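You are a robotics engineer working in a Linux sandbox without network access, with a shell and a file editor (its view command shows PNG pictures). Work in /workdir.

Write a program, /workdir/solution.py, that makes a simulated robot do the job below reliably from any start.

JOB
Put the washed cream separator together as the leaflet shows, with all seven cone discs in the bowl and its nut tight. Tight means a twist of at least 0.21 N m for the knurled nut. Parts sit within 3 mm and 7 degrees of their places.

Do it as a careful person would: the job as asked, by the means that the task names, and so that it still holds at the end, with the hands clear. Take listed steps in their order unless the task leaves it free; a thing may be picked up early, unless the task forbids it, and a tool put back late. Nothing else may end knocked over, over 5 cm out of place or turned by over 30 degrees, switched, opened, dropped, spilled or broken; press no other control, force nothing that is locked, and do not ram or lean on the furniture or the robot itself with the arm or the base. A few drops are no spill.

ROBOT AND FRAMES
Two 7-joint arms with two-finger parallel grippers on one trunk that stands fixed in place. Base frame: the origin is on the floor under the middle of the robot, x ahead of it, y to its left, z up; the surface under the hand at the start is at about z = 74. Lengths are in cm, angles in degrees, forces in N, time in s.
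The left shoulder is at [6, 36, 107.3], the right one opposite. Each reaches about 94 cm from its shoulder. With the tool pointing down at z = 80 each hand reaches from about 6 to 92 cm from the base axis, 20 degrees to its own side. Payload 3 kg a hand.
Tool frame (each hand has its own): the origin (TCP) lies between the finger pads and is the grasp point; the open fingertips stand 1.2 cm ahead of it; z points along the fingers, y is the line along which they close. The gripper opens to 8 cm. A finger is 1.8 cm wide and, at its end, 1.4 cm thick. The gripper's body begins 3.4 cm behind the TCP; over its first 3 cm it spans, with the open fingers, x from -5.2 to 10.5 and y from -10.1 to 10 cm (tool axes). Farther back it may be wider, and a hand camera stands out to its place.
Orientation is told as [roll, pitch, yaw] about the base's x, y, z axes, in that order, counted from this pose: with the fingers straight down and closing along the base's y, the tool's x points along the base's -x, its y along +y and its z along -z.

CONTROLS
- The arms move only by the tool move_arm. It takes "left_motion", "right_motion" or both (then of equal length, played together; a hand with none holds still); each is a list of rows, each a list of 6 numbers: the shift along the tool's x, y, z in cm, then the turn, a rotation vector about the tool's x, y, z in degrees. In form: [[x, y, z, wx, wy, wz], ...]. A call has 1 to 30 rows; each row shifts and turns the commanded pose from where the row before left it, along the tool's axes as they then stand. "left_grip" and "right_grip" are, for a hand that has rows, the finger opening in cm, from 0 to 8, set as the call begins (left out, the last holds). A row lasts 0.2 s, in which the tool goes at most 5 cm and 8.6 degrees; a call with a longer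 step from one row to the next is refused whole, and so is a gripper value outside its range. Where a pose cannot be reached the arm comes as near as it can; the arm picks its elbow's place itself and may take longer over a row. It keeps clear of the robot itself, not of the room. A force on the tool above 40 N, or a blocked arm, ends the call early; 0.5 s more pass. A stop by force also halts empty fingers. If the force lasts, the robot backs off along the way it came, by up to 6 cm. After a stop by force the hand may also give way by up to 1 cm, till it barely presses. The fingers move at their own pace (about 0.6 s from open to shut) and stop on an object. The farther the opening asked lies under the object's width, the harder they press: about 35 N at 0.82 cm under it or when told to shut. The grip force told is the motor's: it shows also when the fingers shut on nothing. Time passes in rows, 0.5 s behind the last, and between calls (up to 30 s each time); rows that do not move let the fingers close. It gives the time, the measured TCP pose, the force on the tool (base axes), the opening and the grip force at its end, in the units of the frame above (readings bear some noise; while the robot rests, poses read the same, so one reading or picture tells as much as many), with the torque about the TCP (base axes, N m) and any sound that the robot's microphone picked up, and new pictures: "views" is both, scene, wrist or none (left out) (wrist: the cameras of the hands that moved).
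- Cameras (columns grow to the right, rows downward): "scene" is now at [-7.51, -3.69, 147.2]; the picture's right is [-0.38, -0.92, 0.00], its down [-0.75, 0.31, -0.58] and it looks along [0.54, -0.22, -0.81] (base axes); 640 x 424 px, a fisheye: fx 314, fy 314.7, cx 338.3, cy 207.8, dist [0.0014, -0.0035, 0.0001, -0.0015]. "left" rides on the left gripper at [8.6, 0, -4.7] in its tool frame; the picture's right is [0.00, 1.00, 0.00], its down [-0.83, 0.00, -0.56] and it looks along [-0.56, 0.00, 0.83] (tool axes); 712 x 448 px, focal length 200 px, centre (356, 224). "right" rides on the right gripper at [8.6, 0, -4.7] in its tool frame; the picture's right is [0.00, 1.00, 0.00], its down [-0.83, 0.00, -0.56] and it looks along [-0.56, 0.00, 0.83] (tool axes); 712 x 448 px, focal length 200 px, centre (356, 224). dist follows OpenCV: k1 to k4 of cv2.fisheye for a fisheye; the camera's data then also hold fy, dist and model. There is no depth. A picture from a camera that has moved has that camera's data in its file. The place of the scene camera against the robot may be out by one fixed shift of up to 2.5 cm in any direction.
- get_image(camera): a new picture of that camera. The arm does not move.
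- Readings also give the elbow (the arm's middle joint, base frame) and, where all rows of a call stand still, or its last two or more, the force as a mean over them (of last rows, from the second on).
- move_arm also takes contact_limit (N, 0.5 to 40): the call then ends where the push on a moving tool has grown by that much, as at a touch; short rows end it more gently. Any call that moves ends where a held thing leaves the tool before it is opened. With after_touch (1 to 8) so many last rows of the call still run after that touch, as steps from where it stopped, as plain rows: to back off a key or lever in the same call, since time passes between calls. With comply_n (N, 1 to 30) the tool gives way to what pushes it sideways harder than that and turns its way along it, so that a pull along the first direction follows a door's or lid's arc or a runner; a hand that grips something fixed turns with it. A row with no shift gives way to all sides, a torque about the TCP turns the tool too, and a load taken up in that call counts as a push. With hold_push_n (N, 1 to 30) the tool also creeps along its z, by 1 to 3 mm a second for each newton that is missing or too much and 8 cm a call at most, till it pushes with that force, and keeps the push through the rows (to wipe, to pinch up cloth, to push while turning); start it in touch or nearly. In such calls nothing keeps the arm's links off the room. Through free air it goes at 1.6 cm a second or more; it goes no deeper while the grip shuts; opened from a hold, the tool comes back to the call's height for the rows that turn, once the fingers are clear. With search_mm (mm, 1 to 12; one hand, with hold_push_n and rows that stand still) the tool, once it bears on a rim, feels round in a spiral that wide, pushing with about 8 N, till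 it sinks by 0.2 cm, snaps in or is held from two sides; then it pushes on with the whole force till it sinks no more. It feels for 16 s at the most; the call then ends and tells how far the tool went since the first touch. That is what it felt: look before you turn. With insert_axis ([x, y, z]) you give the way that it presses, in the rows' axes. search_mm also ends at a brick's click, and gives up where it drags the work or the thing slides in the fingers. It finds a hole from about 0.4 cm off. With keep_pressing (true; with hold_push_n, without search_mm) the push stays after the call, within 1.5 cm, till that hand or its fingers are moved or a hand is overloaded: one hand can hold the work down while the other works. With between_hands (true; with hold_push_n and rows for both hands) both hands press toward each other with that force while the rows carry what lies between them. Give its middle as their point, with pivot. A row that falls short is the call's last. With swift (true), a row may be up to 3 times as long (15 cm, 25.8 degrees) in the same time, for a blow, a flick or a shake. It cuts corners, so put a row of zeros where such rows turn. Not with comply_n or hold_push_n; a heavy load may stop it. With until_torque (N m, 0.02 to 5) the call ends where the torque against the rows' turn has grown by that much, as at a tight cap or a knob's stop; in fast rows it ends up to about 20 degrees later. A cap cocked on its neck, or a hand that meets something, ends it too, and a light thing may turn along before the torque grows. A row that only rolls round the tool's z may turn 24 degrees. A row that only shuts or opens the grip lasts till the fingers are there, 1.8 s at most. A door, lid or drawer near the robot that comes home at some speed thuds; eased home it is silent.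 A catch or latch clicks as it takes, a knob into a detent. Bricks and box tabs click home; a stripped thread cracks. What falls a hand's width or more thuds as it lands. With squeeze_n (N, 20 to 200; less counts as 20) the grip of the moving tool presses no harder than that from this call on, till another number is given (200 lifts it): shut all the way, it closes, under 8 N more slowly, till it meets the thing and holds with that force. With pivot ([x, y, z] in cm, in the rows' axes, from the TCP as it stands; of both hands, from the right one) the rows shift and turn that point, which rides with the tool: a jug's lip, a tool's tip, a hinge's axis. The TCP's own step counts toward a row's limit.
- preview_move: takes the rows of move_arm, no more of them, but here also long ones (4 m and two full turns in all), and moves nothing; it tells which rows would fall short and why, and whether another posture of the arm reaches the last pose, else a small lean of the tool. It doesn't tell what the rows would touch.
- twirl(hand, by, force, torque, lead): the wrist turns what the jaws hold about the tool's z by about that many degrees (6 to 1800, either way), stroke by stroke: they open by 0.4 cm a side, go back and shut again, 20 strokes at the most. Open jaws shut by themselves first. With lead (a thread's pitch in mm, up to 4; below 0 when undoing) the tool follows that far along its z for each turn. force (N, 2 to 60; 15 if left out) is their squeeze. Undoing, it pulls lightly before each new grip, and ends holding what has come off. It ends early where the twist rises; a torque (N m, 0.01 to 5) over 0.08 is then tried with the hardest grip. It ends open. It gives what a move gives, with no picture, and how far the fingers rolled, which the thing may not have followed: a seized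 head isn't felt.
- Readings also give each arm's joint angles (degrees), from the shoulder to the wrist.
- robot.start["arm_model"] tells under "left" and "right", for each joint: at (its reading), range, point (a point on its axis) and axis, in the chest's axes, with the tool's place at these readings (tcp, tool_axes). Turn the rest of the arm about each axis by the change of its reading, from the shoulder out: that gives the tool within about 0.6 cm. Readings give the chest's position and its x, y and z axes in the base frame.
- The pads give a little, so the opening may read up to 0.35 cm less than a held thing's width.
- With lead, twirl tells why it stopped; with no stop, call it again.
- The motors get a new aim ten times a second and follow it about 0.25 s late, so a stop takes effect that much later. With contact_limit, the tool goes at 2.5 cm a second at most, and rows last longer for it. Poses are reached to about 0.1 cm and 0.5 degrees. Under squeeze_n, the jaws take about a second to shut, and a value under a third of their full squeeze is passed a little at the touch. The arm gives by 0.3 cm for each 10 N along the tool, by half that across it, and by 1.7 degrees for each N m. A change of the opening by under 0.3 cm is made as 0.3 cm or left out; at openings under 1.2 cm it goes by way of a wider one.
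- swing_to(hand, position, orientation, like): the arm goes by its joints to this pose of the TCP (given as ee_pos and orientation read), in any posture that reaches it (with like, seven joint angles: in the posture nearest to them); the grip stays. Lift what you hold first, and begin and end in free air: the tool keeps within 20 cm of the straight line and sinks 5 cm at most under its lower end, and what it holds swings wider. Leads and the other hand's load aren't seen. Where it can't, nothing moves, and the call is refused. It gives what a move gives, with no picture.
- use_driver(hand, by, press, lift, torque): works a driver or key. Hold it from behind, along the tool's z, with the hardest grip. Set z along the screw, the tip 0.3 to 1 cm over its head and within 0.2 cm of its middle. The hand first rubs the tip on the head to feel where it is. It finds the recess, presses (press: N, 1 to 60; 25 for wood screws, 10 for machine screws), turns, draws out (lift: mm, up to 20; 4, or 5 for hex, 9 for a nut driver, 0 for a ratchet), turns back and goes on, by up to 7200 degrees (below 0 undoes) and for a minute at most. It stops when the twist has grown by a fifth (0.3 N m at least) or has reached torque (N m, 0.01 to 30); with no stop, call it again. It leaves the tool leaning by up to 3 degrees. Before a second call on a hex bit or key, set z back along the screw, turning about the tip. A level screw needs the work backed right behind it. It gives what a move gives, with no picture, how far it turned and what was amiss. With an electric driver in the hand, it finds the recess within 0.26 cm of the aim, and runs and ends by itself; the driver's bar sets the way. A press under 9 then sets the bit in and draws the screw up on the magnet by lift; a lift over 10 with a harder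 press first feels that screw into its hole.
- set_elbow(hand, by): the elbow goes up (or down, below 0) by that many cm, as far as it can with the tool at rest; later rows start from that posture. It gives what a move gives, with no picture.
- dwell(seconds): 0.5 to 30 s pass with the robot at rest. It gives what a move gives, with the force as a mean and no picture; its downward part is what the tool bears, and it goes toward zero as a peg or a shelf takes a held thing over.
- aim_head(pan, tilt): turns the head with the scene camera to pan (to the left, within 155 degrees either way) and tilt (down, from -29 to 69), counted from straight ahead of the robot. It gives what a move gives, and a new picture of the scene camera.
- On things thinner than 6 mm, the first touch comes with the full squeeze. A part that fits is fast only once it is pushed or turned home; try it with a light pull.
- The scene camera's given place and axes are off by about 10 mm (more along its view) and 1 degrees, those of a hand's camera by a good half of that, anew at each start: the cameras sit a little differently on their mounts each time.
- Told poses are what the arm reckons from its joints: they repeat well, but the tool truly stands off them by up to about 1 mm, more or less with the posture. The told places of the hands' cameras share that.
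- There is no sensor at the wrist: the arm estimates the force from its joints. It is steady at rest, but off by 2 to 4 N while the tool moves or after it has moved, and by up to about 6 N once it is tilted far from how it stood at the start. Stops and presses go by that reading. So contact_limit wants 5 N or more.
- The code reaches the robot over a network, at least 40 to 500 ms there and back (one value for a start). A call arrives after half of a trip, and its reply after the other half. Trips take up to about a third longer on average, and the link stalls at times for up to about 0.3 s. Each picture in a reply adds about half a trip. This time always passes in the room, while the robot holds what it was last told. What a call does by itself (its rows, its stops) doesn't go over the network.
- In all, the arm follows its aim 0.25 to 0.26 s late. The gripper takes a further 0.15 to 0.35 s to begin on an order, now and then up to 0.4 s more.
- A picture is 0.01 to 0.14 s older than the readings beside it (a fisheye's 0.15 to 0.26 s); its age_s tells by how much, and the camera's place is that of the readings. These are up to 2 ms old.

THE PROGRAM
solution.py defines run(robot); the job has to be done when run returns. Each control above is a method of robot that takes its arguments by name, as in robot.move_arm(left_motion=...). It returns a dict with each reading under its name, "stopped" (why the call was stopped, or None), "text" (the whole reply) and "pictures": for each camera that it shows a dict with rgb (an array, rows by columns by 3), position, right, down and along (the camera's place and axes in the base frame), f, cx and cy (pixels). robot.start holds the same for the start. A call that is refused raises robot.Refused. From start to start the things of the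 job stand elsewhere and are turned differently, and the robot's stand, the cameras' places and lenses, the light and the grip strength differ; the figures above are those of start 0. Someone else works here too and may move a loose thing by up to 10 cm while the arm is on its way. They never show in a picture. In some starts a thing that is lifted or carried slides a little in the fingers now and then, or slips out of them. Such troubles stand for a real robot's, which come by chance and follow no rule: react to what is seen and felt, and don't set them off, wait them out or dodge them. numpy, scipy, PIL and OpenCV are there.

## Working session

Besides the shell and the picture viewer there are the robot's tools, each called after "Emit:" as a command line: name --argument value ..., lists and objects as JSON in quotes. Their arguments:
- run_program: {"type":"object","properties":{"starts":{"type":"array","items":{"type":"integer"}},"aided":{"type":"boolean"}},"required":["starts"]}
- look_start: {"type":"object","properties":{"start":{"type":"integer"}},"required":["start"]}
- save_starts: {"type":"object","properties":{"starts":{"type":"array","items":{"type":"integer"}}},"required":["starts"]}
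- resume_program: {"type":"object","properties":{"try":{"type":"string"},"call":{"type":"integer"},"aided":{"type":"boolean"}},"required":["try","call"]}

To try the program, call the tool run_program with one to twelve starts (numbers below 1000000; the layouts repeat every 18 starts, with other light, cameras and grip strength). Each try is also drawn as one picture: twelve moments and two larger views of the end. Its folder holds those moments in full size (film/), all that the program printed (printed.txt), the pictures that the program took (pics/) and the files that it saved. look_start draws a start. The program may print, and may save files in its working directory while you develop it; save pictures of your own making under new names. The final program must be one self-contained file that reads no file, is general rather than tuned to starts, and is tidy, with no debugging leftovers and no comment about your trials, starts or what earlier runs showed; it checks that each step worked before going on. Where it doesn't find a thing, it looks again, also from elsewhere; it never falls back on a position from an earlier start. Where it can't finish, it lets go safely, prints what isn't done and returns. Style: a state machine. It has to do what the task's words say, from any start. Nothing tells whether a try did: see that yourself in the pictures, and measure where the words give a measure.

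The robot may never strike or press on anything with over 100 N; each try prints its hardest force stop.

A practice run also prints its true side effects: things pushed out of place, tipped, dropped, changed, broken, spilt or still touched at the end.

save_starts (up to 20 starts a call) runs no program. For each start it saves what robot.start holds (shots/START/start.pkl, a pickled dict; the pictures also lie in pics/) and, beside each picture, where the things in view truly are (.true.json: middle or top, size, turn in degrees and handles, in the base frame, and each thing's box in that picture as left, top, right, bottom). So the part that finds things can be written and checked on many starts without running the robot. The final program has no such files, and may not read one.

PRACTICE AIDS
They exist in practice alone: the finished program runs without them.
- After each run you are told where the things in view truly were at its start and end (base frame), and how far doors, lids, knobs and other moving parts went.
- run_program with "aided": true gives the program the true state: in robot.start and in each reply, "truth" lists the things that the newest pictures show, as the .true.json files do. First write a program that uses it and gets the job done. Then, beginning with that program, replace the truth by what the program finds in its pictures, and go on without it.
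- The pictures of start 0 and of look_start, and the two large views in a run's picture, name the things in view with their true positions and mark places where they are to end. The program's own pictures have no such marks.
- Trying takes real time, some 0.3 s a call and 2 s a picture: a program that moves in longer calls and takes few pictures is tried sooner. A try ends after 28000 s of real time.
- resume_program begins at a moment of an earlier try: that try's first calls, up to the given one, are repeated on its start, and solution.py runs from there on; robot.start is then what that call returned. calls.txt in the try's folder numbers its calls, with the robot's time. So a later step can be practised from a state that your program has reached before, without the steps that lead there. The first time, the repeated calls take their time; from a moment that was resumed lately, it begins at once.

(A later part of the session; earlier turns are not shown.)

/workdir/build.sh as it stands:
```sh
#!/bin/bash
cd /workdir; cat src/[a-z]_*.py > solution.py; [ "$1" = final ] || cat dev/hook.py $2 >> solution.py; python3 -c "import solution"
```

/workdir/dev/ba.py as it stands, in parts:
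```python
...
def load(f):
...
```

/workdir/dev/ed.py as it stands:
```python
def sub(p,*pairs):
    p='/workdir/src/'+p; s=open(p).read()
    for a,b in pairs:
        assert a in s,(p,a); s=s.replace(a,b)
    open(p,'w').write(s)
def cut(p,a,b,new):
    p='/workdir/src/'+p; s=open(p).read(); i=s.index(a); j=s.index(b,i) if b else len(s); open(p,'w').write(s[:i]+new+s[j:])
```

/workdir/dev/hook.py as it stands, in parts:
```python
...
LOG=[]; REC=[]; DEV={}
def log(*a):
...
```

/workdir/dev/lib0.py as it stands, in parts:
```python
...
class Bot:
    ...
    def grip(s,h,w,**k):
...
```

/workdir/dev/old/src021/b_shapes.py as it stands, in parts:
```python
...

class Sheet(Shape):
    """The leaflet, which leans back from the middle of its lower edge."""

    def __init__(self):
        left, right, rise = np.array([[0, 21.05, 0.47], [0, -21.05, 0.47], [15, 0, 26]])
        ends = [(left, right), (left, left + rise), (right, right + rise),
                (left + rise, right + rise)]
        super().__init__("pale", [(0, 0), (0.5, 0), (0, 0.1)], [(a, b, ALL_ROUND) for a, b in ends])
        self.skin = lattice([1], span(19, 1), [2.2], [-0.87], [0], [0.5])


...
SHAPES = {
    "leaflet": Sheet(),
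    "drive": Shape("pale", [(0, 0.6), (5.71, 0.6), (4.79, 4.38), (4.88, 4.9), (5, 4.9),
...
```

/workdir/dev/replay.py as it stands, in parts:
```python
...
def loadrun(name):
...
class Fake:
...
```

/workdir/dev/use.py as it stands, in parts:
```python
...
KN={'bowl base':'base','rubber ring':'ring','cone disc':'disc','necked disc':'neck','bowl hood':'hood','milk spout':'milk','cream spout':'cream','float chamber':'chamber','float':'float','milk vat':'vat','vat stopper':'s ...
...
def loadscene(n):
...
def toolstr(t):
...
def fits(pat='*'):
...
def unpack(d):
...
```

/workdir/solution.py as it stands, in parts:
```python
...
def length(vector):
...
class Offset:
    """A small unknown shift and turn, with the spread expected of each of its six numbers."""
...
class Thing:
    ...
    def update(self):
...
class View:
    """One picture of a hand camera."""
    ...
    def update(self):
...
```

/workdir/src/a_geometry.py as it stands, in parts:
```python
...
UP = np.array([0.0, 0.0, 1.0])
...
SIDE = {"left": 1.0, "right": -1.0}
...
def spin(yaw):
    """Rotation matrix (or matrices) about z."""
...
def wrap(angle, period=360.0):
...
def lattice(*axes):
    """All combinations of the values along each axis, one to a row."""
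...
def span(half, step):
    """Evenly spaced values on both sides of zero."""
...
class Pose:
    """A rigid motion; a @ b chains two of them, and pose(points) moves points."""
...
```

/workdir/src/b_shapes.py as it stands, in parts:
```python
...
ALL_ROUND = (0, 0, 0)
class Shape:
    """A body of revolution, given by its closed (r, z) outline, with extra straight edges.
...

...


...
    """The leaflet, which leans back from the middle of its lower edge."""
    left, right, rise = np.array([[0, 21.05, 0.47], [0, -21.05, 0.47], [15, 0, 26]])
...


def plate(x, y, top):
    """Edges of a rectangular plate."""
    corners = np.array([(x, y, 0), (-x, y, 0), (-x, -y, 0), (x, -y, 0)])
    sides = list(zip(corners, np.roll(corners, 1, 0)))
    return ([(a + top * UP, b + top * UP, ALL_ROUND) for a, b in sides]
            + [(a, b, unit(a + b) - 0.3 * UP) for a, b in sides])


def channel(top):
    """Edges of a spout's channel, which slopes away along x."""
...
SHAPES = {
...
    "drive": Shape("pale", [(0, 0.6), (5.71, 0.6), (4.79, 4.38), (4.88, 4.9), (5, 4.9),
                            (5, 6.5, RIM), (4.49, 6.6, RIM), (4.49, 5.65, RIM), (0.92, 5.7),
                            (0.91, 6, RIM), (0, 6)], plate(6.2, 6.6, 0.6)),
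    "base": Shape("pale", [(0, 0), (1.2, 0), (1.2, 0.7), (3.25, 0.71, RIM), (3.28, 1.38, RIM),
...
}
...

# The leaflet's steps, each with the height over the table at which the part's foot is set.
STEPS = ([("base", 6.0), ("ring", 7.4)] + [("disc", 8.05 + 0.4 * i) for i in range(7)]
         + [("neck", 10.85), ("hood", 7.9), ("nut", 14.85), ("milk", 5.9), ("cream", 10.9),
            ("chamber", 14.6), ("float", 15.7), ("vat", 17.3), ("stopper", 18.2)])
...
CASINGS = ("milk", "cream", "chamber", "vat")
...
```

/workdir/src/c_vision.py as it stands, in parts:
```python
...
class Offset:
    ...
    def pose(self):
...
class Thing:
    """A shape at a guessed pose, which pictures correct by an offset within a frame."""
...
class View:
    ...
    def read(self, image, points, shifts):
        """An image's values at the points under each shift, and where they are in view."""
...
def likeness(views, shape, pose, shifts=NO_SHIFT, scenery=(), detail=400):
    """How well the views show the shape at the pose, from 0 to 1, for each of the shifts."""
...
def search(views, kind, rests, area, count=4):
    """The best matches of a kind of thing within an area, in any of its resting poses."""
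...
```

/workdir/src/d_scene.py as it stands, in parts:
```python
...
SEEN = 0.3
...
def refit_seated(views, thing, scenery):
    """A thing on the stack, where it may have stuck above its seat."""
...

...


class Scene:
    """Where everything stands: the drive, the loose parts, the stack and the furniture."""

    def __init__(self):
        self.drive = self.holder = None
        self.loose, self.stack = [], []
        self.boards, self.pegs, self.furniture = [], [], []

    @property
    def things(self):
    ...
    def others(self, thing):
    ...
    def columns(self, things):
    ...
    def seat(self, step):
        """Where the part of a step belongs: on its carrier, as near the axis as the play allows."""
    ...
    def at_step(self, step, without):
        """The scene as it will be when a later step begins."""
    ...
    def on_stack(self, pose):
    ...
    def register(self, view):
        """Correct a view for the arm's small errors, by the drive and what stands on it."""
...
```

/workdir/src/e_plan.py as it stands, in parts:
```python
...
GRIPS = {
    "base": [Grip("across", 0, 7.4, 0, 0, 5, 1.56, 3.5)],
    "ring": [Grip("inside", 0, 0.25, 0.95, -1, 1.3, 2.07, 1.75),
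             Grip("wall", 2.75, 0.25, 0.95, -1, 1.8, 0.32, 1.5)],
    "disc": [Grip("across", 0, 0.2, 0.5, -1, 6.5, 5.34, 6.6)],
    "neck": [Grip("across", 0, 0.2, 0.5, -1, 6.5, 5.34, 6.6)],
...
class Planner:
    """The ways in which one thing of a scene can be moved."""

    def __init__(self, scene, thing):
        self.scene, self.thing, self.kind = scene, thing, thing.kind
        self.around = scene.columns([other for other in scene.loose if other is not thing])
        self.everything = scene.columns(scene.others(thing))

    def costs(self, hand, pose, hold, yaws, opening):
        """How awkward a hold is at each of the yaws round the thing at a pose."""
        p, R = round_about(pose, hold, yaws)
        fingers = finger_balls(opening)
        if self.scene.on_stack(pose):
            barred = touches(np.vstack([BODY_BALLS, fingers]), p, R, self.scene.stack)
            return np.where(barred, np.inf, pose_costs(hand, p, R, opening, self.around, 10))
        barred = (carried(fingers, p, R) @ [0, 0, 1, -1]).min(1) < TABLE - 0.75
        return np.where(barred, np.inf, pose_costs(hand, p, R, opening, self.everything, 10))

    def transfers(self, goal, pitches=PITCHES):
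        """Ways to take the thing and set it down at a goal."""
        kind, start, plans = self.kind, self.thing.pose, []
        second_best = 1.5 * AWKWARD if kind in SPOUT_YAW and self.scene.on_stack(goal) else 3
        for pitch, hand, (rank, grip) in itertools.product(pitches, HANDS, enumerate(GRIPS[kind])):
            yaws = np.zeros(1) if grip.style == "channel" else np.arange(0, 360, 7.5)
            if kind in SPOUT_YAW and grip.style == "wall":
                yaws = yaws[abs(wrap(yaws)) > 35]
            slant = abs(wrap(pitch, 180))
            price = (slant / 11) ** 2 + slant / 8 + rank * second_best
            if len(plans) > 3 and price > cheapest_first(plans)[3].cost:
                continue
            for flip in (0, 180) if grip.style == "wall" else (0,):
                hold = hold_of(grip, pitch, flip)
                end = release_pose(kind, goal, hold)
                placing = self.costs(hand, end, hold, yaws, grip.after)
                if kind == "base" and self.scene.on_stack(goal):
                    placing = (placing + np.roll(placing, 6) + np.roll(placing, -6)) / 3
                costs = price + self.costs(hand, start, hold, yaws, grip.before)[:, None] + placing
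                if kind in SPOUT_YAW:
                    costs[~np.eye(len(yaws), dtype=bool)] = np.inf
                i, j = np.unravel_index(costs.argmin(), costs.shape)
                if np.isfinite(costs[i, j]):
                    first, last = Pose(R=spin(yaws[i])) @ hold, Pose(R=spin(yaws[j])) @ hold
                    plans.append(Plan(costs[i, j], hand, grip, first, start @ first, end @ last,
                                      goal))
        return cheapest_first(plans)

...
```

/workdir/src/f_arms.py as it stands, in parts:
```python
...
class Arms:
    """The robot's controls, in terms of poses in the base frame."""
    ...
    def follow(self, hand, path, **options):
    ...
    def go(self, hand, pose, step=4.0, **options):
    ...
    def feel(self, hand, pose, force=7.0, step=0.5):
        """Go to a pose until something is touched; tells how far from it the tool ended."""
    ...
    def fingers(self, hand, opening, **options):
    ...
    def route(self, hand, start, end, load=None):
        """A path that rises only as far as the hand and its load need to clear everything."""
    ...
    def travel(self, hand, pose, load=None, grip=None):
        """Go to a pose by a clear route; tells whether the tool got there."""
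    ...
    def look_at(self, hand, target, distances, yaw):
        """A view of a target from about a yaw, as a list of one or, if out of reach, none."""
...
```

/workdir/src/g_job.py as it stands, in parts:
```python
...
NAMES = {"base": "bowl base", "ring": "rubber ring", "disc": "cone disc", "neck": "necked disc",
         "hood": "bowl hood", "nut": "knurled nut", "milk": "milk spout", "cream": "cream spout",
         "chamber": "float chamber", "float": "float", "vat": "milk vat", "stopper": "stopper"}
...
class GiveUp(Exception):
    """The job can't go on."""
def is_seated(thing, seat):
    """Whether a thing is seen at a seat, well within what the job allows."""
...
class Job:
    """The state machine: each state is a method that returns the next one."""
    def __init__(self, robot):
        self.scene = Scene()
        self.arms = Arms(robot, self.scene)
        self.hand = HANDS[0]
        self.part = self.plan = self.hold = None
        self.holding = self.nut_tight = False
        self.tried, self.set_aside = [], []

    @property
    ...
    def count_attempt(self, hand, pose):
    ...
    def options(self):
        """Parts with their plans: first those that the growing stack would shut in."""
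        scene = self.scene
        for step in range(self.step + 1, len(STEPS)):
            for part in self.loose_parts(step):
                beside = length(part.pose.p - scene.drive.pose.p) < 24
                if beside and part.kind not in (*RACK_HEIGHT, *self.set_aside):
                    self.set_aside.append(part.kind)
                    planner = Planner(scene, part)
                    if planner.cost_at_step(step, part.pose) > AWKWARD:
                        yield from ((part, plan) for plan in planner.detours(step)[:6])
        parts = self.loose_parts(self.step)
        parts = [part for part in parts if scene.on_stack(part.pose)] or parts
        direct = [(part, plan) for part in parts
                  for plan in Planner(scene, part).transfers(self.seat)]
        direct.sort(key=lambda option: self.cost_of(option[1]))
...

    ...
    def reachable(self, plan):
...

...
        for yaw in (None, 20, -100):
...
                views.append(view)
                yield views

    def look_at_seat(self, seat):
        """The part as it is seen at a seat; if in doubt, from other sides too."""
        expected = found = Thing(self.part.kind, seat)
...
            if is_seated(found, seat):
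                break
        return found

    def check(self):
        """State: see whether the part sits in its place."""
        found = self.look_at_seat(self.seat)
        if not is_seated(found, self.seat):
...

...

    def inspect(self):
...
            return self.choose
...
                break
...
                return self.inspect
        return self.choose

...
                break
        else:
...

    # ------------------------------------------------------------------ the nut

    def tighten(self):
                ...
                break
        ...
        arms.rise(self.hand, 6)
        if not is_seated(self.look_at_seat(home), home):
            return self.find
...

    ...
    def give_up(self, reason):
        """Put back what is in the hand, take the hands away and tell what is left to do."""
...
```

```bash
cd /workdir && cat > /tmp/e.py <<'E'
exec(open('/workdir/dev/ed.py').read())
cut('b_shapes.py','class Sheet(Shape):','def plate(','''def wire_shape(colour, lines, skin):
    """A shape that has only straight edges, and some points of its surface with their normals."""
    shape = Shape(colour, [(0, 0), (0.5, 0), (0, 0.1)], lines)
    shape.skin = skin
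    return shape


def leaflet():
    """The leaflet, which leans back from the middle of its lower edge."""
    left, right, rise = np.array([[0, 21.05, 0.47], [0, -21.05, 0.47], [15, 0, 26]])
    ends = [(left, right), (left, left + rise), (right, right + rise), (left + rise, right + rise)]
    return wire_shape("pale", [(a, b, ALL_ROUND) for a, b in ends],
                      lattice([1], span(19, 1), [2.2], [-0.87], [0], [0.5]))


''')
sub('b_shapes.py',('"leaflet": Sheet(),','"leaflet": leaflet(),'),
('''
# The leaflet's steps''','''CHANNELS = {kind: wire_shape(SHAPES[kind].colour, channel(top),
                             lattice(np.arange(6.5, 10, 0.5), [0], [top - 0.8], [0], [0], [1]))
            for kind, top in (("milk", 3.75), ("cream", 3.1))}

# The leaflet's steps'''))
sub('d_scene.py',('''class Scene:
''','''def spout_turn(views, spout, scenery):
    """How far a spout's channel is seen turned from the spout's pose; NaN if it isn't seen."""
    yaws = span(120, 1.5)
    scores = [likeness(views, CHANNELS[spout.kind], spout.pose @ Pose(R=spin(yaw)),
                       scenery=scenery)[0] for yaw in yaws]
    return yaws[np.argmax(scores)] if max(scores) > SEEN else np.nan


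class Scene:
'''))
cut('g_job.py','    def look_at_seat(','    def check(self):','''    def views_of(self, thing):
        """Ever more views of a thing on the stack: from where the hand is, then from two sides."""
        arms, views = self.arms, []
        for yaw in (None, 20, -100):
            for view in ([arms.view(self.hand)] if yaw is None else
                         arms.look_at(self.hand, thing.middle, [19, 23], yaw * SIDE[self.hand])):
                self.scene.register(view)
                views.append(view)
                yield views

    def look_at_seat(self, seat):
        """The part as it is seen at a seat; if in doubt, from other sides too."""
        expected = found = Thing(self.part.kind, seat)
        for views in self.views_of(expected):
            found = refit_seated(views, expected, self.scene.others(self.part))
            if is_seated(found, seat):
                break
        return found

''')
cut('g_job.py','    def inspect(self):','    # ------------------------------------------------------------------ the nut','''    def inspect(self):
        """State: see that the later parts haven't turned the spouts."""
        casings = [thing for thing in self.scene.stack if thing.kind in CASINGS]
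        if len(casings) < 2:
            return self.choose
        for views in self.views_of(casings[-1]):
            turns = [spout_turn(views, casings[i], casings[i + 1:]) for i in range(2)]
            if all(abs(angle) < 5 for angle in turns):
                break
        for spout, angle in zip(casings, turns):
            if abs(angle) >= 5:
                self.part = Thing(spout.kind, spout.pose @ Pose(R=spin(angle)))
                self.turn_spout(spout.pose)
                return self.inspect
        return self.choose

    def turn_spout(self, seat):
        """Turn a spout of the stack back to its seat, by its channel."""
        arms, start = self.arms, self.part.pose
        for plan in Planner(self.scene, self.part).transfers(seat):
            if plan.grip.style == "channel" and self.reachable(plan):
                break
        else:
            raise GiveUp(f"the {NAMES[self.part.kind]} is turned out of its place")
        self.count_attempt(plan.hand, plan.pick)
        arms.travel(plan.hand, plan.pick @ Pose(-6 * UP), grip=plan.grip.before)
        if arms.feel(plan.hand, plan.pick) < 0.45:
            arms.fingers(plan.hand, plan.grip.width + 0.1)
            yaws = wrap(seat.yaw - start.yaw) * np.linspace(0, 1, 25)
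            arms.follow(plan.hand, [start @ Pose(R=spin(yaw)) @ plan.hold for yaw in yaws],
                        contact_limit=8)
            arms.fingers(plan.hand, plan.grip.after)
        arms.go(plan.hand, self.tool @ Pose(-6 * UP), step=2)

''')
cut('g_job.py','''        for step in range(len(STEPS) - 1, self.step, -1):''','''        for step in range(self.step + 1, len(STEPS)):''','')
sub('g_job.py',("first those in the way, and those the stack would shut in","first those that the growing stack would shut in"),
("self.look_at_seat(self.part, self.seat)","self.look_at_seat(self.seat)"),
("self.look_at_seat(self.part, home)","self.look_at_seat(home)"),
("        self.tried, self.set_aside, self.setbacks = [], [], 0\n","        self.tried, self.set_aside = [], []\n"))
E
python3 /tmp/e.py; ./build.sh; cat > /tmp/b.py <<'E'
exec(open('/workdir/dev/replay.py').read())
for d in fits('021_start4[1345]'):
    if d['name']=='refit_seated' and d['step']>12 and len(d['views'])in(1,3):
        V,t,tool,oth,f=unpack(d); out=[]; C=[s for s in oth+[t] if s.kind in CASINGS and s.pose.p[2]>78]
        for i in range(2):
            t0=time.time(); a=spout_turn(V,C[i],C[i+1:]); out+=[a,'%.2f'%likeness(V,CHANNELS[C[i].kind],C[i].pose@Pose(R=spin(np.nan_to_num(a))),scenery=C[i+1:])[0]]
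        print(d['run'][-2:],t.kind,len(V),*out,'%.1fs'%(time.time()-t0),end=' | ')
print()
for n in (0,6,9,10):
  for step in (14,15,18):
    S=loadscene(n).at_step(step,None)
    for sp in S.stack[12:14]:
        P=[p for p in Planner(S,Thing(sp.kind,sp.pose@Pose(R=spin(-20)))).transfers(sp.pose) if p.grip.style=='channel']
        print(n,step,sp.kind,P and (P[0].hand,toolstr(P[0].pick),round(P[0].cost)),end=' | ')
  print()
E
OMP_NUM_THREADS=1 python3 /tmp/b.py
```

```text
41 cream 1 0.0 0.51 0.0 0.61 0.1s | 41 chamber 1 0.0 0.63 0.0 0.62 0.1s | 41 float 1 0.0 0.34 0.0 0.49 0.1s | 41 vat 1 0.0 0.56 0.0 0.62 0.2s | 41 stopper 1 0.0 0.74 0.0 0.33 0.2s | 43 cream 1 nan 0.01 -30.0 0.50 0.1s | 43 cream 3 nan 0.00 -28.5 0.49 0.2s | 43 cream 1 -24.0 0.55 1.5 0.60 0.1s | 43 chamber 1 nan 0.02 1.5 0.65 0.1s | 43 float 1 -22.5 0.51 1.5 0.59 0.1s | 43 vat 1 -24.0 0.59 1.5 0.70 0.2s | 43 stopper 1 -22.5 0.65 nan 0.18 0.2s | 44 cream 1 0.0 0.65 -3.0 0.48 0.1s | 44 chamber 1 0.0 0.66 -1.5 0.59 0.1s | 44 float 1 0.0 0.62 -1.5 0.59 0.1s | 44 vat 1 0.0 0.64 -1.5 0.49 0.2s | 44 stopper 1 0.0 0.70 -1.5 0.33 0.2s | 45 cream 1 0.0 0.68 0.0 0.60 0.1s | 45 chamber 1 0.0 0.64 0.0 0.58 0.1s | 45 float 1 -1.5 0.56 -3.0 0.58 0.1s | 45 float 3 -1.5 0.52 -3.0 0.58 0.3s | 45 vat 1 -1.5 0.48 -1.5 0.57 0.2s | 45 stopper 1 0.0 0.35 -3.0 0.61 0.2s | 
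0 14 milk [] | 0 14 cream [] | 0 15 milk [] | 0 15 cream [] | 0 18 milk [] | 0 18 cream [] | 
6 14 milk [] | 6 14 cream [] | 6 15 milk [] | 6 15 cream [] | 6 18 milk [] | 6 18 cream [] | 
9 14 milk [] | 9 14 cream [] | 9 15 milk [] | 9 15 cream [] | 9 18 milk [] | 9 18 cream [] | 
10 14 milk [] | 10 14 cream [] | 10 15 milk [] | 10 15 cream [] | 10 18 milk [] | 10 18 cream [] | 
```

```bash
cd /workdir && cat > /tmp/e.py <<'E'
exec(open('/workdir/dev/ed.py').read())
sub('e_plan.py',("""        self.everything = scene.columns(scene.others(thing))
""","""        self.everything = scene.columns(scene.others(thing))
        self.stack = [other for other in scene.stack if other is not thing]
"""),("R, self.scene.stack)","R, self.stack)"))
sub('g_job.py',("""                self.part = Thing(spout.kind, spout.pose @ Pose(R=spin(angle)))
                self.turn_spout(spout.pose)
""","""                self.part, seat = spout, spout.pose
                spout.pose = seat @ Pose(R=spin(angle))
                self.turn_spout(seat)
                spout.pose = seat
"""))
E
python3 /tmp/e.py; ./build.sh; cat > /tmp/b.py <<'E'
exec(open('/workdir/dev/replay.py').read())
for n in (0,6,9,10):
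  for step in (14,15,18):
    S=loadscene(n).at_step(step,None)
    for sp in S.stack[12:14]:
        seat=sp.pose; sp.pose=seat@Pose(R=spin(-20))
        P=[p for p in Planner(S,sp).transfers(seat) if p.grip.style=='channel']; sp.pose=seat
        print(n,step,sp.kind,P and (P[0].hand,toolstr(P[0].pick),round(P[0].cost)),end=' | ')
  print()
E
OMP_NUM_THREADS=1 python3 /tmp/b.py
```

```text
0 14 milk ('left', '-65/29', 24) | 0 14 cream ('right', '25/0', 0) | 0 15 milk ('left', '-65/29', 24) | 0 15 cream ('left', '25/23', 19) | 0 18 milk [] | 0 18 cream [] | 
6 14 milk ('left', '-65/29', 20) | 6 14 cream ('right', '25/0', 0) | 6 15 milk ('left', '-65/29', 20) | 6 15 cream ('left', '25/23', 15) | 6 18 milk [] | 6 18 cream [] | 
9 14 milk ('left', '-65/39', 31) | 9 14 cream ('right', '25/0', 0) | 9 15 milk ('left', '-65/39', 31) | 9 15 cream ('right', '25/23', 21) | 9 18 milk [] | 9 18 cream [] | 
10 14 milk [] | 10 14 cream ('right', '25/0', 1) | 10 15 milk [] | 10 15 cream ('right', '25/23', 22) | 10 18 milk [] | 10 18 cream [] | 
```

```bash
cd /workdir && cat > /tmp/e.py <<'E'
exec(open('/workdir/dev/ed.py').read())
sub('e_plan.py',("""    def __init__(self, scene, thing):
        self.scene, self.thing, self.kind = scene, thing, thing.kind
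""","""    def __init__(self, scene, thing, grips=None):
        self.scene, self.thing, self.kind = scene, thing, thing.kind
        self.grips = grips or GRIPS[thing.kind]
"""),("enumerate(GRIPS[kind])","enumerate(self.grips)"))
sub('g_job.py',("""        for plan in Planner(self.scene, self.part).transfers(seat):
            if plan.grip.style == "channel" and self.reachable(plan):
                break
        else:
""","""        grip = GRIPS[self.part.kind][0]._replace(radius=9.7, depth=0.2)
        plans = Planner(self.scene, self.part, [grip]).transfers(seat)
        plan = next(filter(self.reachable, plans), None)
        if not plan:
"""),("by its channel.","by the end of its channel."))
E
python3 /tmp/e.py; ./build.sh; sed -i 's/Planner(S,sp)/Planner(S,sp,[GRIPS[sp.kind][0]._replace(radius=9.7,depth=.2)])/' /tmp/b.py; OMP_NUM_THREADS=1 python3 /tmp/b.py
```

```text
0 14 milk ('left', '-65/16', 9) | 0 14 cream ('right', '25/0', 0) | 0 15 milk ('left', '-65/16', 9) | 0 15 cream ('right', '25/8', 3) | 0 18 milk ('left', '-65/34', 25) | 0 18 cream ('right', '25/29', 31) | 
6 14 milk ('left', '-65/16', 8) | 6 14 cream ('right', '25/0', 0) | 6 15 milk ('left', '-65/16', 8) | 6 15 cream ('right', '25/8', 2) | 6 18 milk ('left', '-65/29', 20) | 6 18 cream ('right', '25/29', 28) | 
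9 14 milk ('left', '-65/16', 7) | 9 14 cream ('right', '25/0', 0) | 9 15 milk ('left', '-65/16', 7) | 9 15 cream ('right', '25/8', 4) | 9 18 milk ('left', '-65/29', 25) | 9 18 cream ('right', '25/29', 28) | 
10 14 milk ('left', '-65/23', 28) | 10 14 cream ('right', '25/0', 1) | 10 15 milk ('left', '-65/23', 28) | 10 15 cream ('right', '25/8', 7) | 10 18 milk [] | 10 18 cream ('right', '25/29', 41) | 
```

```bash
cd /workdir && grep -B6 "left the tool" runs/01[5-9]*/log.txt | grep -E "STEP|left the" | cut -c1-150; cat > dev/x_drop.py <<'E'
# experiment: drop parts on purpose shortly after the lift
DROP=[k for k,_ in STEPS if k!='disc']+['disc']*3; RNG=np.random.default_rng(int(time.time()*1000)%10**6); _last=[None]
_travel=Arms.travel
def _t(A,hand,pose,load=None,grip=None):
    J=DEV['job']
    if load and DEV['state']=='carry' and load.kind in DROP and J.scene.on_stack(J.plan.goal) and _last[0]!=(J.step,len(STEPS)) and (load.kind!='disc' or J.step in(2,4,7)):
        DROP.remove(load.kind); _last[0]=(J.step,len(STEPS)); A.follow(hand,A.route(hand,A.tool(hand),pose,load)[:RNG.integers(4,7)])
        ins=J.plan.grip.style=='inside'; A.fingers(hand,0.5 if ins else min(8,J.plan.grip.width+1.5)); A.fingers(hand,2.6 if ins else 0); log('  DROP',load.kind,A.tool(hand).p); return False
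    return _travel(A,hand,pose,load,grip)
Arms.travel=_t
def _run(J):
    state=J.survey; res=[]
    while state:
        try: state=state()
        except GiveUp as e:
            log('  GIVEUP',e); res.append(str(e))
            if J.holding: J.give_up(e)
            if J.step>=len(STEPS): break
            k=STEPS[J.step][0]; K=[s[0] for s in STEPS]; J.tried=[]; state=J.choose
            if k=='disc': i=K.index('neck'); STEPS[i]=('neck',STEPS[i][1]-.4); del STEPS[i-1]
            elif J.step<K.index('milk'): del STEPS[J.step:K.index('milk')]
            elif k=='float': del STEPS[J.step]
            else: break
            if len(res)>5: break
    print(res); LOG[:]=[l.replace('!!','>>') for l in LOG]
Job.run=_run
E
./build.sh dev dev/x_drop.py; rm -rf runs/00* runs/01[0-2]_* runs/01[5-7]_*
```

```text
runs/018_start11/log.txt-STEP 9 neck try 1 #185 t 505 real 1406 right across [51.25 21.46 76.06] 53/0 30/0 cost 1.21 
runs/018_start11/log.txt:  #190 move_arm [51.38 21.4  85.52] w 1.60 stopped in row 5 (right hand): the held thing left the tool 
runs/019_start3/log.txt-STEP 13 cream try 1 #275 t 666 real 1414 left wall [ 42.3  -23.58  73.94] -23/0 -68/0 cost 0.10 
runs/019_start3/log.txt:  #280 move_arm [ 48.18 -12.5   95.3 ] w 0.00 stopped in row 10 (left hand): the held thing left the tool {'heard': 'thud'}
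```

Emit:
run_program --starts '[0,1,12,15,17,10]' --aided true

```text
start 0: the program ran to its end; ended at 828 s after 461 calls; force stops 0; side effects: none; picture: runs/022_start0/film.png
truly, at the start (base frame, cm): bowl base middle [80.5, -8.8, 78.6], turned 111.0 degrees; rubber ring middle [77.5, 14.2, 76.1], turned -61.0 degrees; cone disc middle [64.1, 23.9, 77.0], turned -108.0 degrees; cone disc middle [61.8, 17.0, 77.0], turned -108.0 degrees; cone disc middle [59.5, 10.2, 77.0], turned -108.0 degrees; cone disc middle [57.3, 3.4, 77.0], turned -108.0 degrees; cone disc middle [56.8, 26.3, 77.0], turned -108.0 degrees; cone disc middle [54.6, 19.4, 77.0], turned -108.0 degrees; cone disc middle [52.3, 12.6, 77.0], turned -108.0 degrees; necked disc middle [50.1, 5.7, 77.4], turned -108.0 degrees; bowl hood middle [59.2, 36.0, 77.0], turned 12.0 degrees; milk spout middle [76.2, -28.6, 76.8], turned -152.0 degrees; cream spout middle [57.3, -28.6, 76.2], turned -104.0 degrees; float chamber middle [62.6, -48.4, 75.7], turned 15.0 degrees; float middle [44.6, -14.8, 74.8], turned -1.0 degrees; milk vat middle [83.7, -47.9, 77.1], turned -72.0 degrees
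truly, at the end (base frame, cm): bowl base middle [88.7, -17.5, 76.1], turned 30.0 degrees; rubber ring middle [76.2, 15.8, 76.1], turned -68.0 degrees; cone disc middle [64.1, 23.9, 77.0], turned -108.0 degrees; cone disc middle [61.8, 17.0, 77.0], turned -108.0 degrees; cone disc middle [59.5, 10.2, 77.0], turned -108.0 degrees; cone disc middle [57.3, 3.4, 77.0], turned -108.0 degrees; cone disc middle [56.8, 26.3, 77.0], turned -108.0 degrees; cone disc middle [54.6, 19.4, 77.0], turned -108.0 degrees; cone disc middle [52.3, 12.6, 77.0], turned -108.0 degrees; necked disc middle [50.1, 5.7, 77.4], turned -108.0 degrees; bowl hood middle [59.2, 36.0, 77.0], turned 12.0 degrees; milk spout middle [64.2, -5.2, 82.7], turned 134.0 degrees; cream spout middle [64.1, -8.7, 87.1], turned -136.0 degrees; float chamber middle [65.9, -7.0, 90.3], turned 105.0 degrees; milk vat middle [66.0, -7.1, 94.4], turned 11.0 degrees; vat stopper middle [74.6, 17.6, 76.8], turned 18.0 degrees
['there is no way to take the bowl base', 'there is no way to take the stopper']
MB 282 real 1069 cpu 170 []

start 1: the program ran to its end; ended at 955 s after 538 calls; force stops 0; side effects: none; picture: runs/022_start1/film.png
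truly, at the start (base frame, cm): bowl base middle [45.5, -3.4, 78.6], turned 160.0 degrees; rubber ring middle [67.6, 22.8, 76.1], turned -99.0 degrees; cone disc middle [52.8, 32.0, 77.0], turned -89.0 degrees; cone disc middle [52.9, 24.8, 77.0], turned -89.0 degrees; cone disc middle [53.0, 17.6, 77.0], turned -89.0 degrees; cone disc middle [53.1, 10.4, 77.0], turned -89.0 degrees; cone disc middle [45.2, 31.9, 77.0], turned -89.0 degrees; cone disc middle [45.3, 24.7, 77.0], turned -89.0 degrees; cone disc middle [45.4, 17.5, 77.0], turned -89.0 degrees; necked disc middle [45.5, 10.3, 77.4], turned -89.0 degrees; bowl hood middle [63.7, 40.6, 77.0], turned -91.0 degrees; milk spout middle [62.7, -20.6, 76.8], turned -139.0 degrees; cream spout middle [48.4, -20.9, 76.2], turned -123.0 degrees; float chamber middle [57.7, -37.7, 75.7], turned 90.0 degrees; float middle [69.7, -2.1, 74.8], turned 68.0 degrees; milk vat middle [74.0, -42.3, 77.1], turned -112.0 degrees
truly, at the end (base frame, cm): bowl base middle [38.0, -5.0, 76.1], turned 66.0 degrees; rubber ring middle [67.6, 22.9, 76.1], turned -99.0 degrees; cone disc middle [52.8, 32.0, 77.0], turned -89.0 degrees; cone disc middle [52.9, 24.8, 77.0], turned -89.0 degrees; cone disc middle [53.0, 17.6, 77.0], turned -89.0 degrees; cone disc middle [53.1, 10.4, 77.0], turned -89.0 degrees; cone disc middle [45.2, 31.9, 77.0], turned -89.0 degrees; cone disc middle [45.3, 24.7, 77.0], turned -89.0 degrees; cone disc middle [45.4, 17.5, 77.0], turned -89.0 degrees; necked disc middle [45.5, 10.3, 77.4], turned -89.0 degrees; bowl hood middle [63.7, 40.6, 77.0], turned -91.0 degrees; milk spout middle [54.1, -0.3, 82.7], turned 136.0 degrees; cream spout middle [54.0, -3.7, 87.1], turned -136.0 degrees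; float chamber middle [55.9, -2.0, 90.3], turned 86.0 degrees; milk vat middle [56.1, -2.0, 94.4], turned -72.0 degrees; vat stopper middle [56.1, -2.0, 96.0], turned -132.0 degrees
The separator is put together, but its nut was not felt to be tight.
['the bowl base is not to be found']
MB 290 real 1163 cpu 137 []

start 12: the program ran to its end; ended at 1587 s after 767 calls; force stops 0; side effects: none; picture: runs/022_start12/film.png
truly, at the start (base frame, cm): bowl base middle [77.7, -7.2, 79.6], turned -24.0 degrees; rubber ring middle [75.5, 3.3, 76.1], turned -96.0 degrees; cone disc middle [55.5, 18.8, 77.0], turned -88.0 degrees; cone disc middle [55.8, 11.6, 77.0], turned -88.0 degrees; cone disc middle [56.0, 4.4, 77.0], turned -88.0 degrees; cone disc middle [56.3, -2.8, 77.0], turned -88.0 degrees; cone disc middle [47.9, 18.5, 77.0], turned -88.0 degrees; cone disc middle [48.2, 11.3, 77.0], turned -88.0 degrees; cone disc middle [48.4, 4.1, 77.0], turned -88.0 degrees; necked disc middle [48.7, -3.1, 77.4], turned -88.0 degrees; bowl hood middle [71.8, 20.9, 77.0], turned -173.0 degrees; milk spout middle [75.7, -28.8, 76.8], turned 100.0 degrees; cream spout middle [50.1, -41.5, 76.2], turned 127.0 degrees; float chamber middle [50.6, -64.6, 75.7], turned -6.0 degrees; float middle [44.3, -23.3, 74.8], turned -4.0 degrees; milk vat middle [81.5, -52.6, 77.1], turned -148.0 degrees
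truly, at the end (base frame, cm): milk spout middle [59.2, -15.2, 82.7], turned 135.0 degrees; cream spout middle [59.1, -18.7, 87.1], turned -135.0 degrees; float chamber middle [61.0, -17.0, 90.3], turned 109.0 degrees; milk vat middle [61.0, -17.2, 94.4], turned -117.0 degrees; vat stopper middle [80.5, 9.1, 75.5], turned -113.0 degrees; small draining board middle [75.5, 2.1, 75.3], turned -96.0 degrees; draining board middle [52.1, 7.8, 76.2], turned -88.0 degrees; separator leaflet middle [94.7, -18.9, 87.3], turned -91.0 degrees
['there is no way to take the stopper']
MB 281 real 2824 cpu 142 []

start 15: the program ran to its end; ended at 876 s after 593 calls; force stops 0; side effects: none; picture: runs/022_start15/film.png
truly, at the start (base frame, cm): bowl base middle [66.3, -2.8, 78.6], turned 75.0 degrees; rubber ring middle [58.9, 7.4, 76.1], turned -90.0 degrees; cone disc middle [41.5, 23.2, 77.0], turned -70.0 degrees; cone disc middle [43.9, 16.5, 77.0], turned -70.0 degrees; cone disc middle [46.4, 9.7, 77.0], turned -70.0 degrees; cone disc middle [48.8, 2.9, 77.0], turned -70.0 degrees; cone disc middle [34.3, 20.7, 77.0], turned -70.0 degrees; cone disc middle [36.8, 13.9, 77.0], turned -70.0 degrees; cone disc middle [39.2, 7.1, 77.0], turned -70.0 degrees; necked disc middle [41.6, 0.3, 77.4], turned -70.0 degrees; bowl hood middle [76.5, 21.4, 77.0], turned 67.0 degrees; milk spout middle [55.6, -40.8, 76.8], turned -165.0 degrees; cream spout middle [39.1, -37.6, 76.2], turned -86.0 degrees; float chamber middle [40.4, -62.3, 75.7], turned 76.0 degrees; float middle [35.4, -9.0, 74.8], turned 130.0 degrees; milk vat middle [64.1, -61.8, 77.1], turned -22.0 degrees
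truly, at the end (base frame, cm): bowl base middle [62.3, -18.9, 76.1], turned -36.0 degrees; rubber ring middle [58.9, 7.5, 76.1], turned -89.0 degrees; cone disc middle [41.5, 23.2, 77.0], turned -70.0 degrees; cone disc middle [43.9, 16.5, 77.0], turned -70.0 degrees; cone disc middle [46.4, 9.7, 77.0], turned -70.0 degrees; cone disc middle [48.8, 2.9, 77.0], turned -70.0 degrees; cone disc middle [34.3, 20.7, 77.0], turned -70.0 degrees; cone disc middle [36.8, 13.9, 77.0], turned -70.0 degrees; cone disc middle [39.2, 7.1, 77.0], turned -70.0 degrees; necked disc middle [41.6, 0.3, 77.4], turned -70.0 degrees; bowl hood middle [76.5, 21.4, 77.0], turned 67.0 degrees; milk spout middle [49.2, -15.3, 82.7], turned 135.0 degrees; cream spout middle [49.3, -18.8, 87.1], turned -137.0 degrees; float chamber middle [51.1, -17.1, 90.3], turned 164.0 degrees; milk vat middle [51.1, -17.1, 94.4], turned 15.0 degrees; vat stopper middle [51.1, -17.1, 96.0], turned -113.0 degrees
The separator is put together, but its nut was not felt to be tight.
['the bowl base is not to be found']
MB 289 real 1119 cpu 130 []

start 17: the program ran to its end; ended at 1097 s after 523 calls; force stops 0; side effects: separator tap on the floor; picture: runs/022_start17/film.png
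truly, at the start (base frame, cm): bowl base middle [73.8, 15.2, 78.6], turned 95.0 degrees; rubber ring middle [64.0, 15.7, 76.1], turned -90.0 degrees; cone disc middle [55.2, 33.8, 77.0], turned -92.0 degrees; cone disc middle [55.0, 26.6, 77.0], turned -92.0 degrees; cone disc middle [54.8, 19.5, 77.0], turned -92.0 degrees; cone disc middle [54.6, 12.3, 77.0], turned -92.0 degrees; cone disc middle [47.6, 34.1, 77.0], turned -92.0 degrees; cone disc middle [47.4, 26.9, 77.0], turned -92.0 degrees; cone disc middle [47.2, 19.7, 77.0], turned -92.0 degrees; necked disc middle [47.0, 12.5, 77.4], turned -92.0 degrees; bowl hood middle [83.3, 19.6, 77.0], turned 56.0 degrees; milk spout middle [68.2, -19.0, 76.8], turned -135.0 degrees; cream spout middle [45.4, -19.6, 76.2], turned 27.0 degrees; float chamber middle [44.3, -39.9, 75.7], turned -129.0 degrees; float middle [44.9, 2.3, 74.8], turned -100.0 degrees; milk vat middle [66.8, -49.5, 77.1], turned 65.0 degrees
truly, at the end (base frame, cm): bowl base middle [79.1, 11.1, 76.1], turned 92.0 degrees; rubber ring middle [64.0, 15.7, 76.1], turned -90.0 degrees; cone disc middle [55.2, 33.8, 77.0], turned -92.0 degrees; cone disc middle [55.0, 26.6, 77.0], turned -92.0 degrees; cone disc middle [54.8, 19.5, 77.0], turned -92.0 degrees; cone disc middle [54.6, 12.3, 77.0], turned -92.0 degrees; cone disc middle [47.4, 26.9, 77.0], turned -92.0 degrees; cone disc middle [47.2, 19.7, 77.0], turned -92.0 degrees; necked disc middle [47.0, 12.5, 77.4], turned -92.0 degrees; milk spout middle [54.2, -5.3, 82.7], turned 137.0 degrees; cream spout middle [54.3, -8.7, 87.1], turned -135.0 degrees; float chamber middle [56.0, -6.8, 90.3], turned -65.0 degrees; milk vat middle [55.9, -6.9, 94.4], turned 119.0 degrees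; knurled nut middle [73.9, -4.5, 74.6], turned -110.0 degrees; draining board middle [51.1, 23.2, 76.2], turned -92.0 degrees; small draining board middle [64.0, 14.5, 75.3], turned -90.0 degrees
['there is no way to take the bowl base', 'the stopper is not to be found']
MB 298 real 1305 cpu 185 []

start 10: the program ran to its end; ended at 2835 s after 1894 calls; force stops 0; side effects: none; picture: runs/022_start10/film.png
truly, at the start (base frame, cm): bowl base middle [66.6, -8.2, 78.6], turned -89.0 degrees; rubber ring middle [62.3, 18.6, 76.1], turned -95.0 degrees; cone disc middle [46.1, 29.2, 77.0], turned -90.0 degrees; cone disc middle [46.1, 22.0, 77.0], turned -90.0 degrees; cone disc middle [46.0, 14.8, 77.0], turned -90.0 degrees; cone disc middle [46.0, 7.6, 77.0], turned -90.0 degrees; cone disc middle [38.5, 29.3, 77.0], turned -90.0 degrees; cone disc middle [38.5, 22.1, 77.0], turned -90.0 degrees; cone disc middle [38.4, 14.9, 77.0], turned -90.0 degrees; necked disc middle [38.4, 7.7, 77.4], turned -90.0 degrees; bowl hood middle [50.5, 38.7, 77.0], turned 66.0 degrees; milk spout middle [66.1, -27.3, 76.8], turned -70.0 degrees; cream spout middle [45.3, -28.2, 76.2], turned -116.0 degrees; float chamber middle [34.7, -45.5, 75.7], turned -4.0 degrees; float middle [38.5, -11.1, 74.8], turned 87.0 degrees; milk vat middle [52.9, -49.1, 77.1], turned 152.0 degrees
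truly, at the end (base frame, cm): cone disc middle [46.4, 6.7, 77.3], turned -36.0 degrees; cone disc middle [41.2, 41.5, 74.8], turned -54.0 degrees; bowl hood middle [46.8, 49.5, 77.0], turned 63.0 degrees; milk spout middle [49.3, -5.2, 82.7], turned 135.0 degrees; cream spout middle [49.2, -8.8, 87.1], turned -135.0 degrees; float chamber middle [50.9, -7.0, 90.3], turned 72.0 degrees; milk vat middle [50.9, -7.0, 94.4], turned -91.0 degrees; vat stopper middle [50.9, -7.1, 96.0], turned -128.0 degrees; knurled nut middle [31.6, 18.8, 74.6], turned 27.0 degrees; draining board middle [42.2, 18.6, 76.2], turned -91.0 degrees
The separator is put together, but its nut was not felt to be tight.
['the cone disc is not to be found', 'the cone disc would not go into its place', 'the bowl hood is not to be found']
MB 321 real 4159 cpu 1049 []
```

```bash
cd /workdir && cat > dev/drops.py <<'E'
# per dropped part: what followed
import sys,re,glob
for f in sorted(glob.glob(f'/workdir/runs/{sys.argv[1]}/log.txt')):
    T=open(f).read().split('  DROP ')[1:]; print('==',f.split('/')[-2])
    for t in T:
        k=t.split()[0]; m=re.search(r'\nSTEP \d+ \w+ try 1 ',t); t=t[:m.start()] if m else t
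        A=re.findall(r'#(\d+) anyhow \w+ (\d) .*tilt (\d+) score ([\d.]+) ?(?:err \[(.*?)\] truetilt (\d+))?',t)
        bad='GIVEUP' in t; n=len(re.findall('STEP',t))
        print(' ',k,'FAIL' if bad else 'ok','tries',n,*['#%s v%s t%s/%s s%s e%s;'%(a[0],a[1],a[2],a[5],a[3],a[4] and '%.1f'%max(abs(float(x)) for x in a[4].split())) for a in (A[:7] if bad or n>1 else A[-1:])])
E
python3 dev/drops.py '022_*'
```

```text
== 022_start0
  base FAIL tries 0 #62 v3 t125/108 s0.12 e19.9; #71 v3 t123/108 s0.45 e1.2;
  milk ok tries 2 #101 v3 t0/0 s0.62 e0.1; #122 v3 t0/0 s0.62 e0.1;
  cream ok tries 1 #165 v3 t1/0 s0.68 e0.1;
  chamber ok tries 1 #209 v3 t1/0 s0.73 e0.1;
  float ok tries 1 #253 v3 t1/0 s0.65 e0.1;
  vat ok tries 1 #302 v3 t0/0 s0.70 e0.1;
  stopper FAIL tries 2 #350 v3 t110/ s0.43 e; #428 v3 t89/ s0.41 e; #461 v3 t92/ s0.38 e;
== 022_start1
  base FAIL tries 0 #64 v3 t122/108 s0.24 e15.9; #74 v3 t60/108 s0.21 e40.5; #84 v3 t57/108 s0.24 e42.8; #94 v3 t167/108 s0.09 e22.6; #113 v3 t91/108 s0.10 e43.8; #122 v3 t62/108 s0.20 e40.7; #132 v3 t60/108 s0.20 e42.4;
  milk ok tries 2 #263 v3 t10/9 s0.65 e0.1; #286 v3 t0/0 s0.66 e0.1;
  cream ok tries 1 #329 v3 t0/0 s0.65 e0.1;
  chamber ok tries 1 #373 v3 t1/0 s0.69 e0.1;
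  float ok tries 1 #417 v3 t2/0 s0.60 e0.1;
  vat ok tries 1 #467 v3 t0/0 s0.68 e0.1;
  stopper ok tries 1 #515 v3 t1/ s0.56 e;
== 022_start10
  base ok tries 1 #64 v3 t0/0 s0.62 e0.1;
  ring ok tries 1 #112 v3 t14/13 s0.73 e0.1;
  disc ok tries 1 #159 v3 t39/39 s0.53 e0.1;
  disc ok tries 1 #240 v1 t61/0 s0.57 e9.1;
  disc FAIL tries 2 #414 v3 t119/180 s0.20 e14.4; #423 v3 t117/180 s0.20 e7.0; #455 v1 t133/180 s0.40 e24.6; #510 v3 t121/180 s0.13 e30.5; #542 v1 t68/180 s0.38 e23.1; #633 v0 t0/180 s0.00 e35.3; #642 v3 t79/180 s0.21 e17.2;
  neck ok tries 1 #1265 v3 t1/0 s0.67 e0.2;
  hood FAIL tries 0 #1332 v2 t46/0 s0.15 e17.2; #1341 v3 t130/0 s0.21 e26.8; #1366 v2 t106/0 s0.12 e17.1; #1375 v3 t130/0 s0.27 e35.0; #1394 v3 t93/0 s0.20 e16.1; #1420 v2 t102/0 s0.21 e15.8; #1429 v3 t71/0 s0.17 e22.8;
  milk ok tries 1 #1617 v3 t0/0 s0.63 e0.1;
  cream ok tries 1 #1664 v3 t0/0 s0.70 e0.1;
  chamber ok tries 1 #1719 v3 t0/0 s0.71 e0.1;
  float ok tries 1 #1765 v3 t0/0 s0.64 e0.2;
  vat ok tries 1 #1817 v3 t0/0 s0.69 e0.1;
  stopper ok tries 1 #1871 v3 t0/ s0.52 e;
== 022_start12
  base ok tries 1 #62 v3 t5/5 s0.58 e0.2;
  ring ok tries 1 #122 v3 t1/0 s0.72 e0.0;
  disc ok tries 1 #170 v3 t2/0 s0.63 e0.1;
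  disc ok tries 1 #228 v3 t40/40 s0.61 e0.1;
  disc ok tries 1 #299 v3 t1/0 s0.60 e0.1;
  neck ok tries 1 #358 v3 t0/0 s0.68 e0.1;
  hood ok tries 1 #431 v3 t0/0 s0.63 e0.0;
  nut ok tries 1 #475 v3 t2/ s0.66 e;
  milk ok tries 1 #535 v3 t0/0 s0.66 e0.2;
  cream ok tries 1 #581 v3 t0/0 s0.74 e0.2;
  chamber ok tries 1 #628 v3 t0/0 s0.74 e0.2;
  float ok tries 1 #672 v3 t1/0 s0.67 e0.2;
  vat ok tries 1 #719 v3 t1/0 s0.71 e0.2;
  stopper FAIL tries 0 #767 v3 t98/ s0.41 e;
== 022_start15
  base FAIL tries 0 #64 v3 t15/108 s0.19 e20.9; #73 v3 t136/108 s0.15 e18.8; #83 v3 t102/108 s0.16 e31.7; #92 v3 t59/108 s0.18 e22.4; #132 v2 t122/108 s0.11 e50.9; #141 v3 t57/108 s0.20 e35.5; #166 v0 t0/108 s0.00 e60.7;
  milk ok tries 1 #316 v3 t0/0 s0.62 e0.1;
  cream ok tries 1 #360 v3 t0/0 s0.69 e0.0;
  chamber ok tries 1 #410 v3 t0/0 s0.73 e0.1;
  float ok tries 1 #454 v3 t1/0 s0.68 e0.1;
  vat ok tries 1 #504 v3 t0/0 s0.70 e0.1;
  stopper ok tries 1 #572 v3 t1/ s0.55 e;
== 022_start17
  base FAIL tries 0 #87 v3 t106/108 s0.42 e0.3;
  milk ok tries 1 #152 v3 t0/0 s0.60 e0.1;
  cream ok tries 1 #195 v3 t0/0 s0.70 e0.1;
  chamber ok tries 1 #239 v3 t0/0 s0.71 e0.1;
  float ok tries 1 #284 v3 t8/0 s0.63 e0.1;
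  vat ok tries 1 #338 v3 t0/0 s0.68 e0.1;
  stopper FAIL tries 0 #383 v3 t116/ s0.12 e; #393 v3 t136/ s0.13 e; #408 v3 t85/ s0.09 e; #418 v3 t134/ s0.10 e; #427 v3 t121/ s0.09 e; #437 v3 t44/ s0.07 e; #452 v3 t42/ s0.11 e;
```

```bash
cd /workdir && cat > dev/grab2.py <<'E'
# replay a run; store inputs of strays / fit_anyhow and scenes at GiveUp -> dev/finds/RUN.pkl
import sys; exec(open('/workdir/dev/replay.py').read())
name=sys.argv[1]; R=loadrun(name); os.makedirs('/tmp/rr'+name,exist_ok=True); os.makedirs('/workdir/dev/finds',exist_ok=True); os.chdir('/tmp/rr'+name)
if len(sys.argv)>2: R=R[:int(sys.argv[2])]
G={'__name__':'old'}; exec(open(f'/workdir/runs/{name}/solution.py').read(),G); OUT=[]
V=G['View']; init=V.__init__
def i2(s,p,m,o): init(s,p,m,o); s.pic={k:v for k,v in p.items() if k!='rgb'}
V.__init__=i2
T=lambda t:(t.kind,t.pose.p,t.pose.R)
def rec(n,views,kind,**k):
    S=G['DEV']['job'].scene; c=len(G['REC'])-1; tr={}
    for x in R[max(0,c-9):c+1]:
        if not isinstance(x[2],str) and x[2]['pictures']:
            for y in x[2].get('truth',[]):
                if KN.get(y['name'])==kind: tr[tuple(y['centre'])]=y['tilt']
    tr=[(np.array(p),t) for p,t in tr.items() if not any(o.kind==kind and length(o.middle-p)<.8 for o in S.things)]
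    OUT.append(dict(run=name,call=c,name=n,kind=kind,views=[(v.pic,v.mount.value.copy(),v.drift.value.copy(),v.opening) for v in views],drive=T(S.drive),loose=[T(x) for x in S.loose],stack=[T(x) for x in S.stack],truth=tr,fixed=(S.boards,S.pegs,S.furniture),holder=S.holder.p,**k))
st=G['Scene'].strays
def s2(S,views,kind): m=st(S,views,kind); rec('strays',views,kind,out=m); return m
G['Scene'].strays=s2; fa=G['fit_anyhow']
def f2(views,kind,middle,sc): t=fa(views,kind,middle,sc); rec('anyhow',views,kind,middle=middle,out=T(t),score=t.score); return t
G['fit_anyhow']=f2; G['run'](Fake(R)); pickle.dump(OUT,open(f'/workdir/dev/finds/{name}.pkl','wb')); print(name,len(OUT))
E
cat >> dev/use.py <<'E'
def finds(pat='*'):
    for f in sorted(glob.glob(f'/workdir/dev/finds/{pat}.pkl')): yield from pickle.load(open(f,'rb'))
def unpack2(d):
    V=[]
    for p,m,dr,o in d['views']:
        M=Offset([1]*6); M.value=m; p=dict(p,rgb=cv2.imread(p['file'])[...,::-1].copy()); v=View(p,M,o); v.raw=p['rgb']; v.drift.value=dr; v.update(); V.append(v)
    T=lambda t:Thing(t[0],Pose(t[1],t[2])); S=Scene(); S.drive=T(d['drive']); S.loose=[T(t) for t in d['loose']]; S.stack=[T(t) for t in d['stack']]; S.boards,S.pegs,S.furniture=d['fixed']; S.holder=Pose(d['holder'])
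    return V,S
E
export OMP_NUM_THREADS=1; (python3 dev/grab2.py 022_start10 1460 > /tmp/g1.txt 2>&1 &) ; (python3 dev/grab2.py 022_start0; python3 dev/grab2.py 022_start1 135; python3 dev/grab2.py 022_start15 145; python3 dev/grab2.py 022_start17 90; python3 dev/grab2.py 022_start12) 2>&1 | grep ^022
```

```text
022_start0 21
022_start1 9
022_start15 8
022_start17 2
022_start12 31
```

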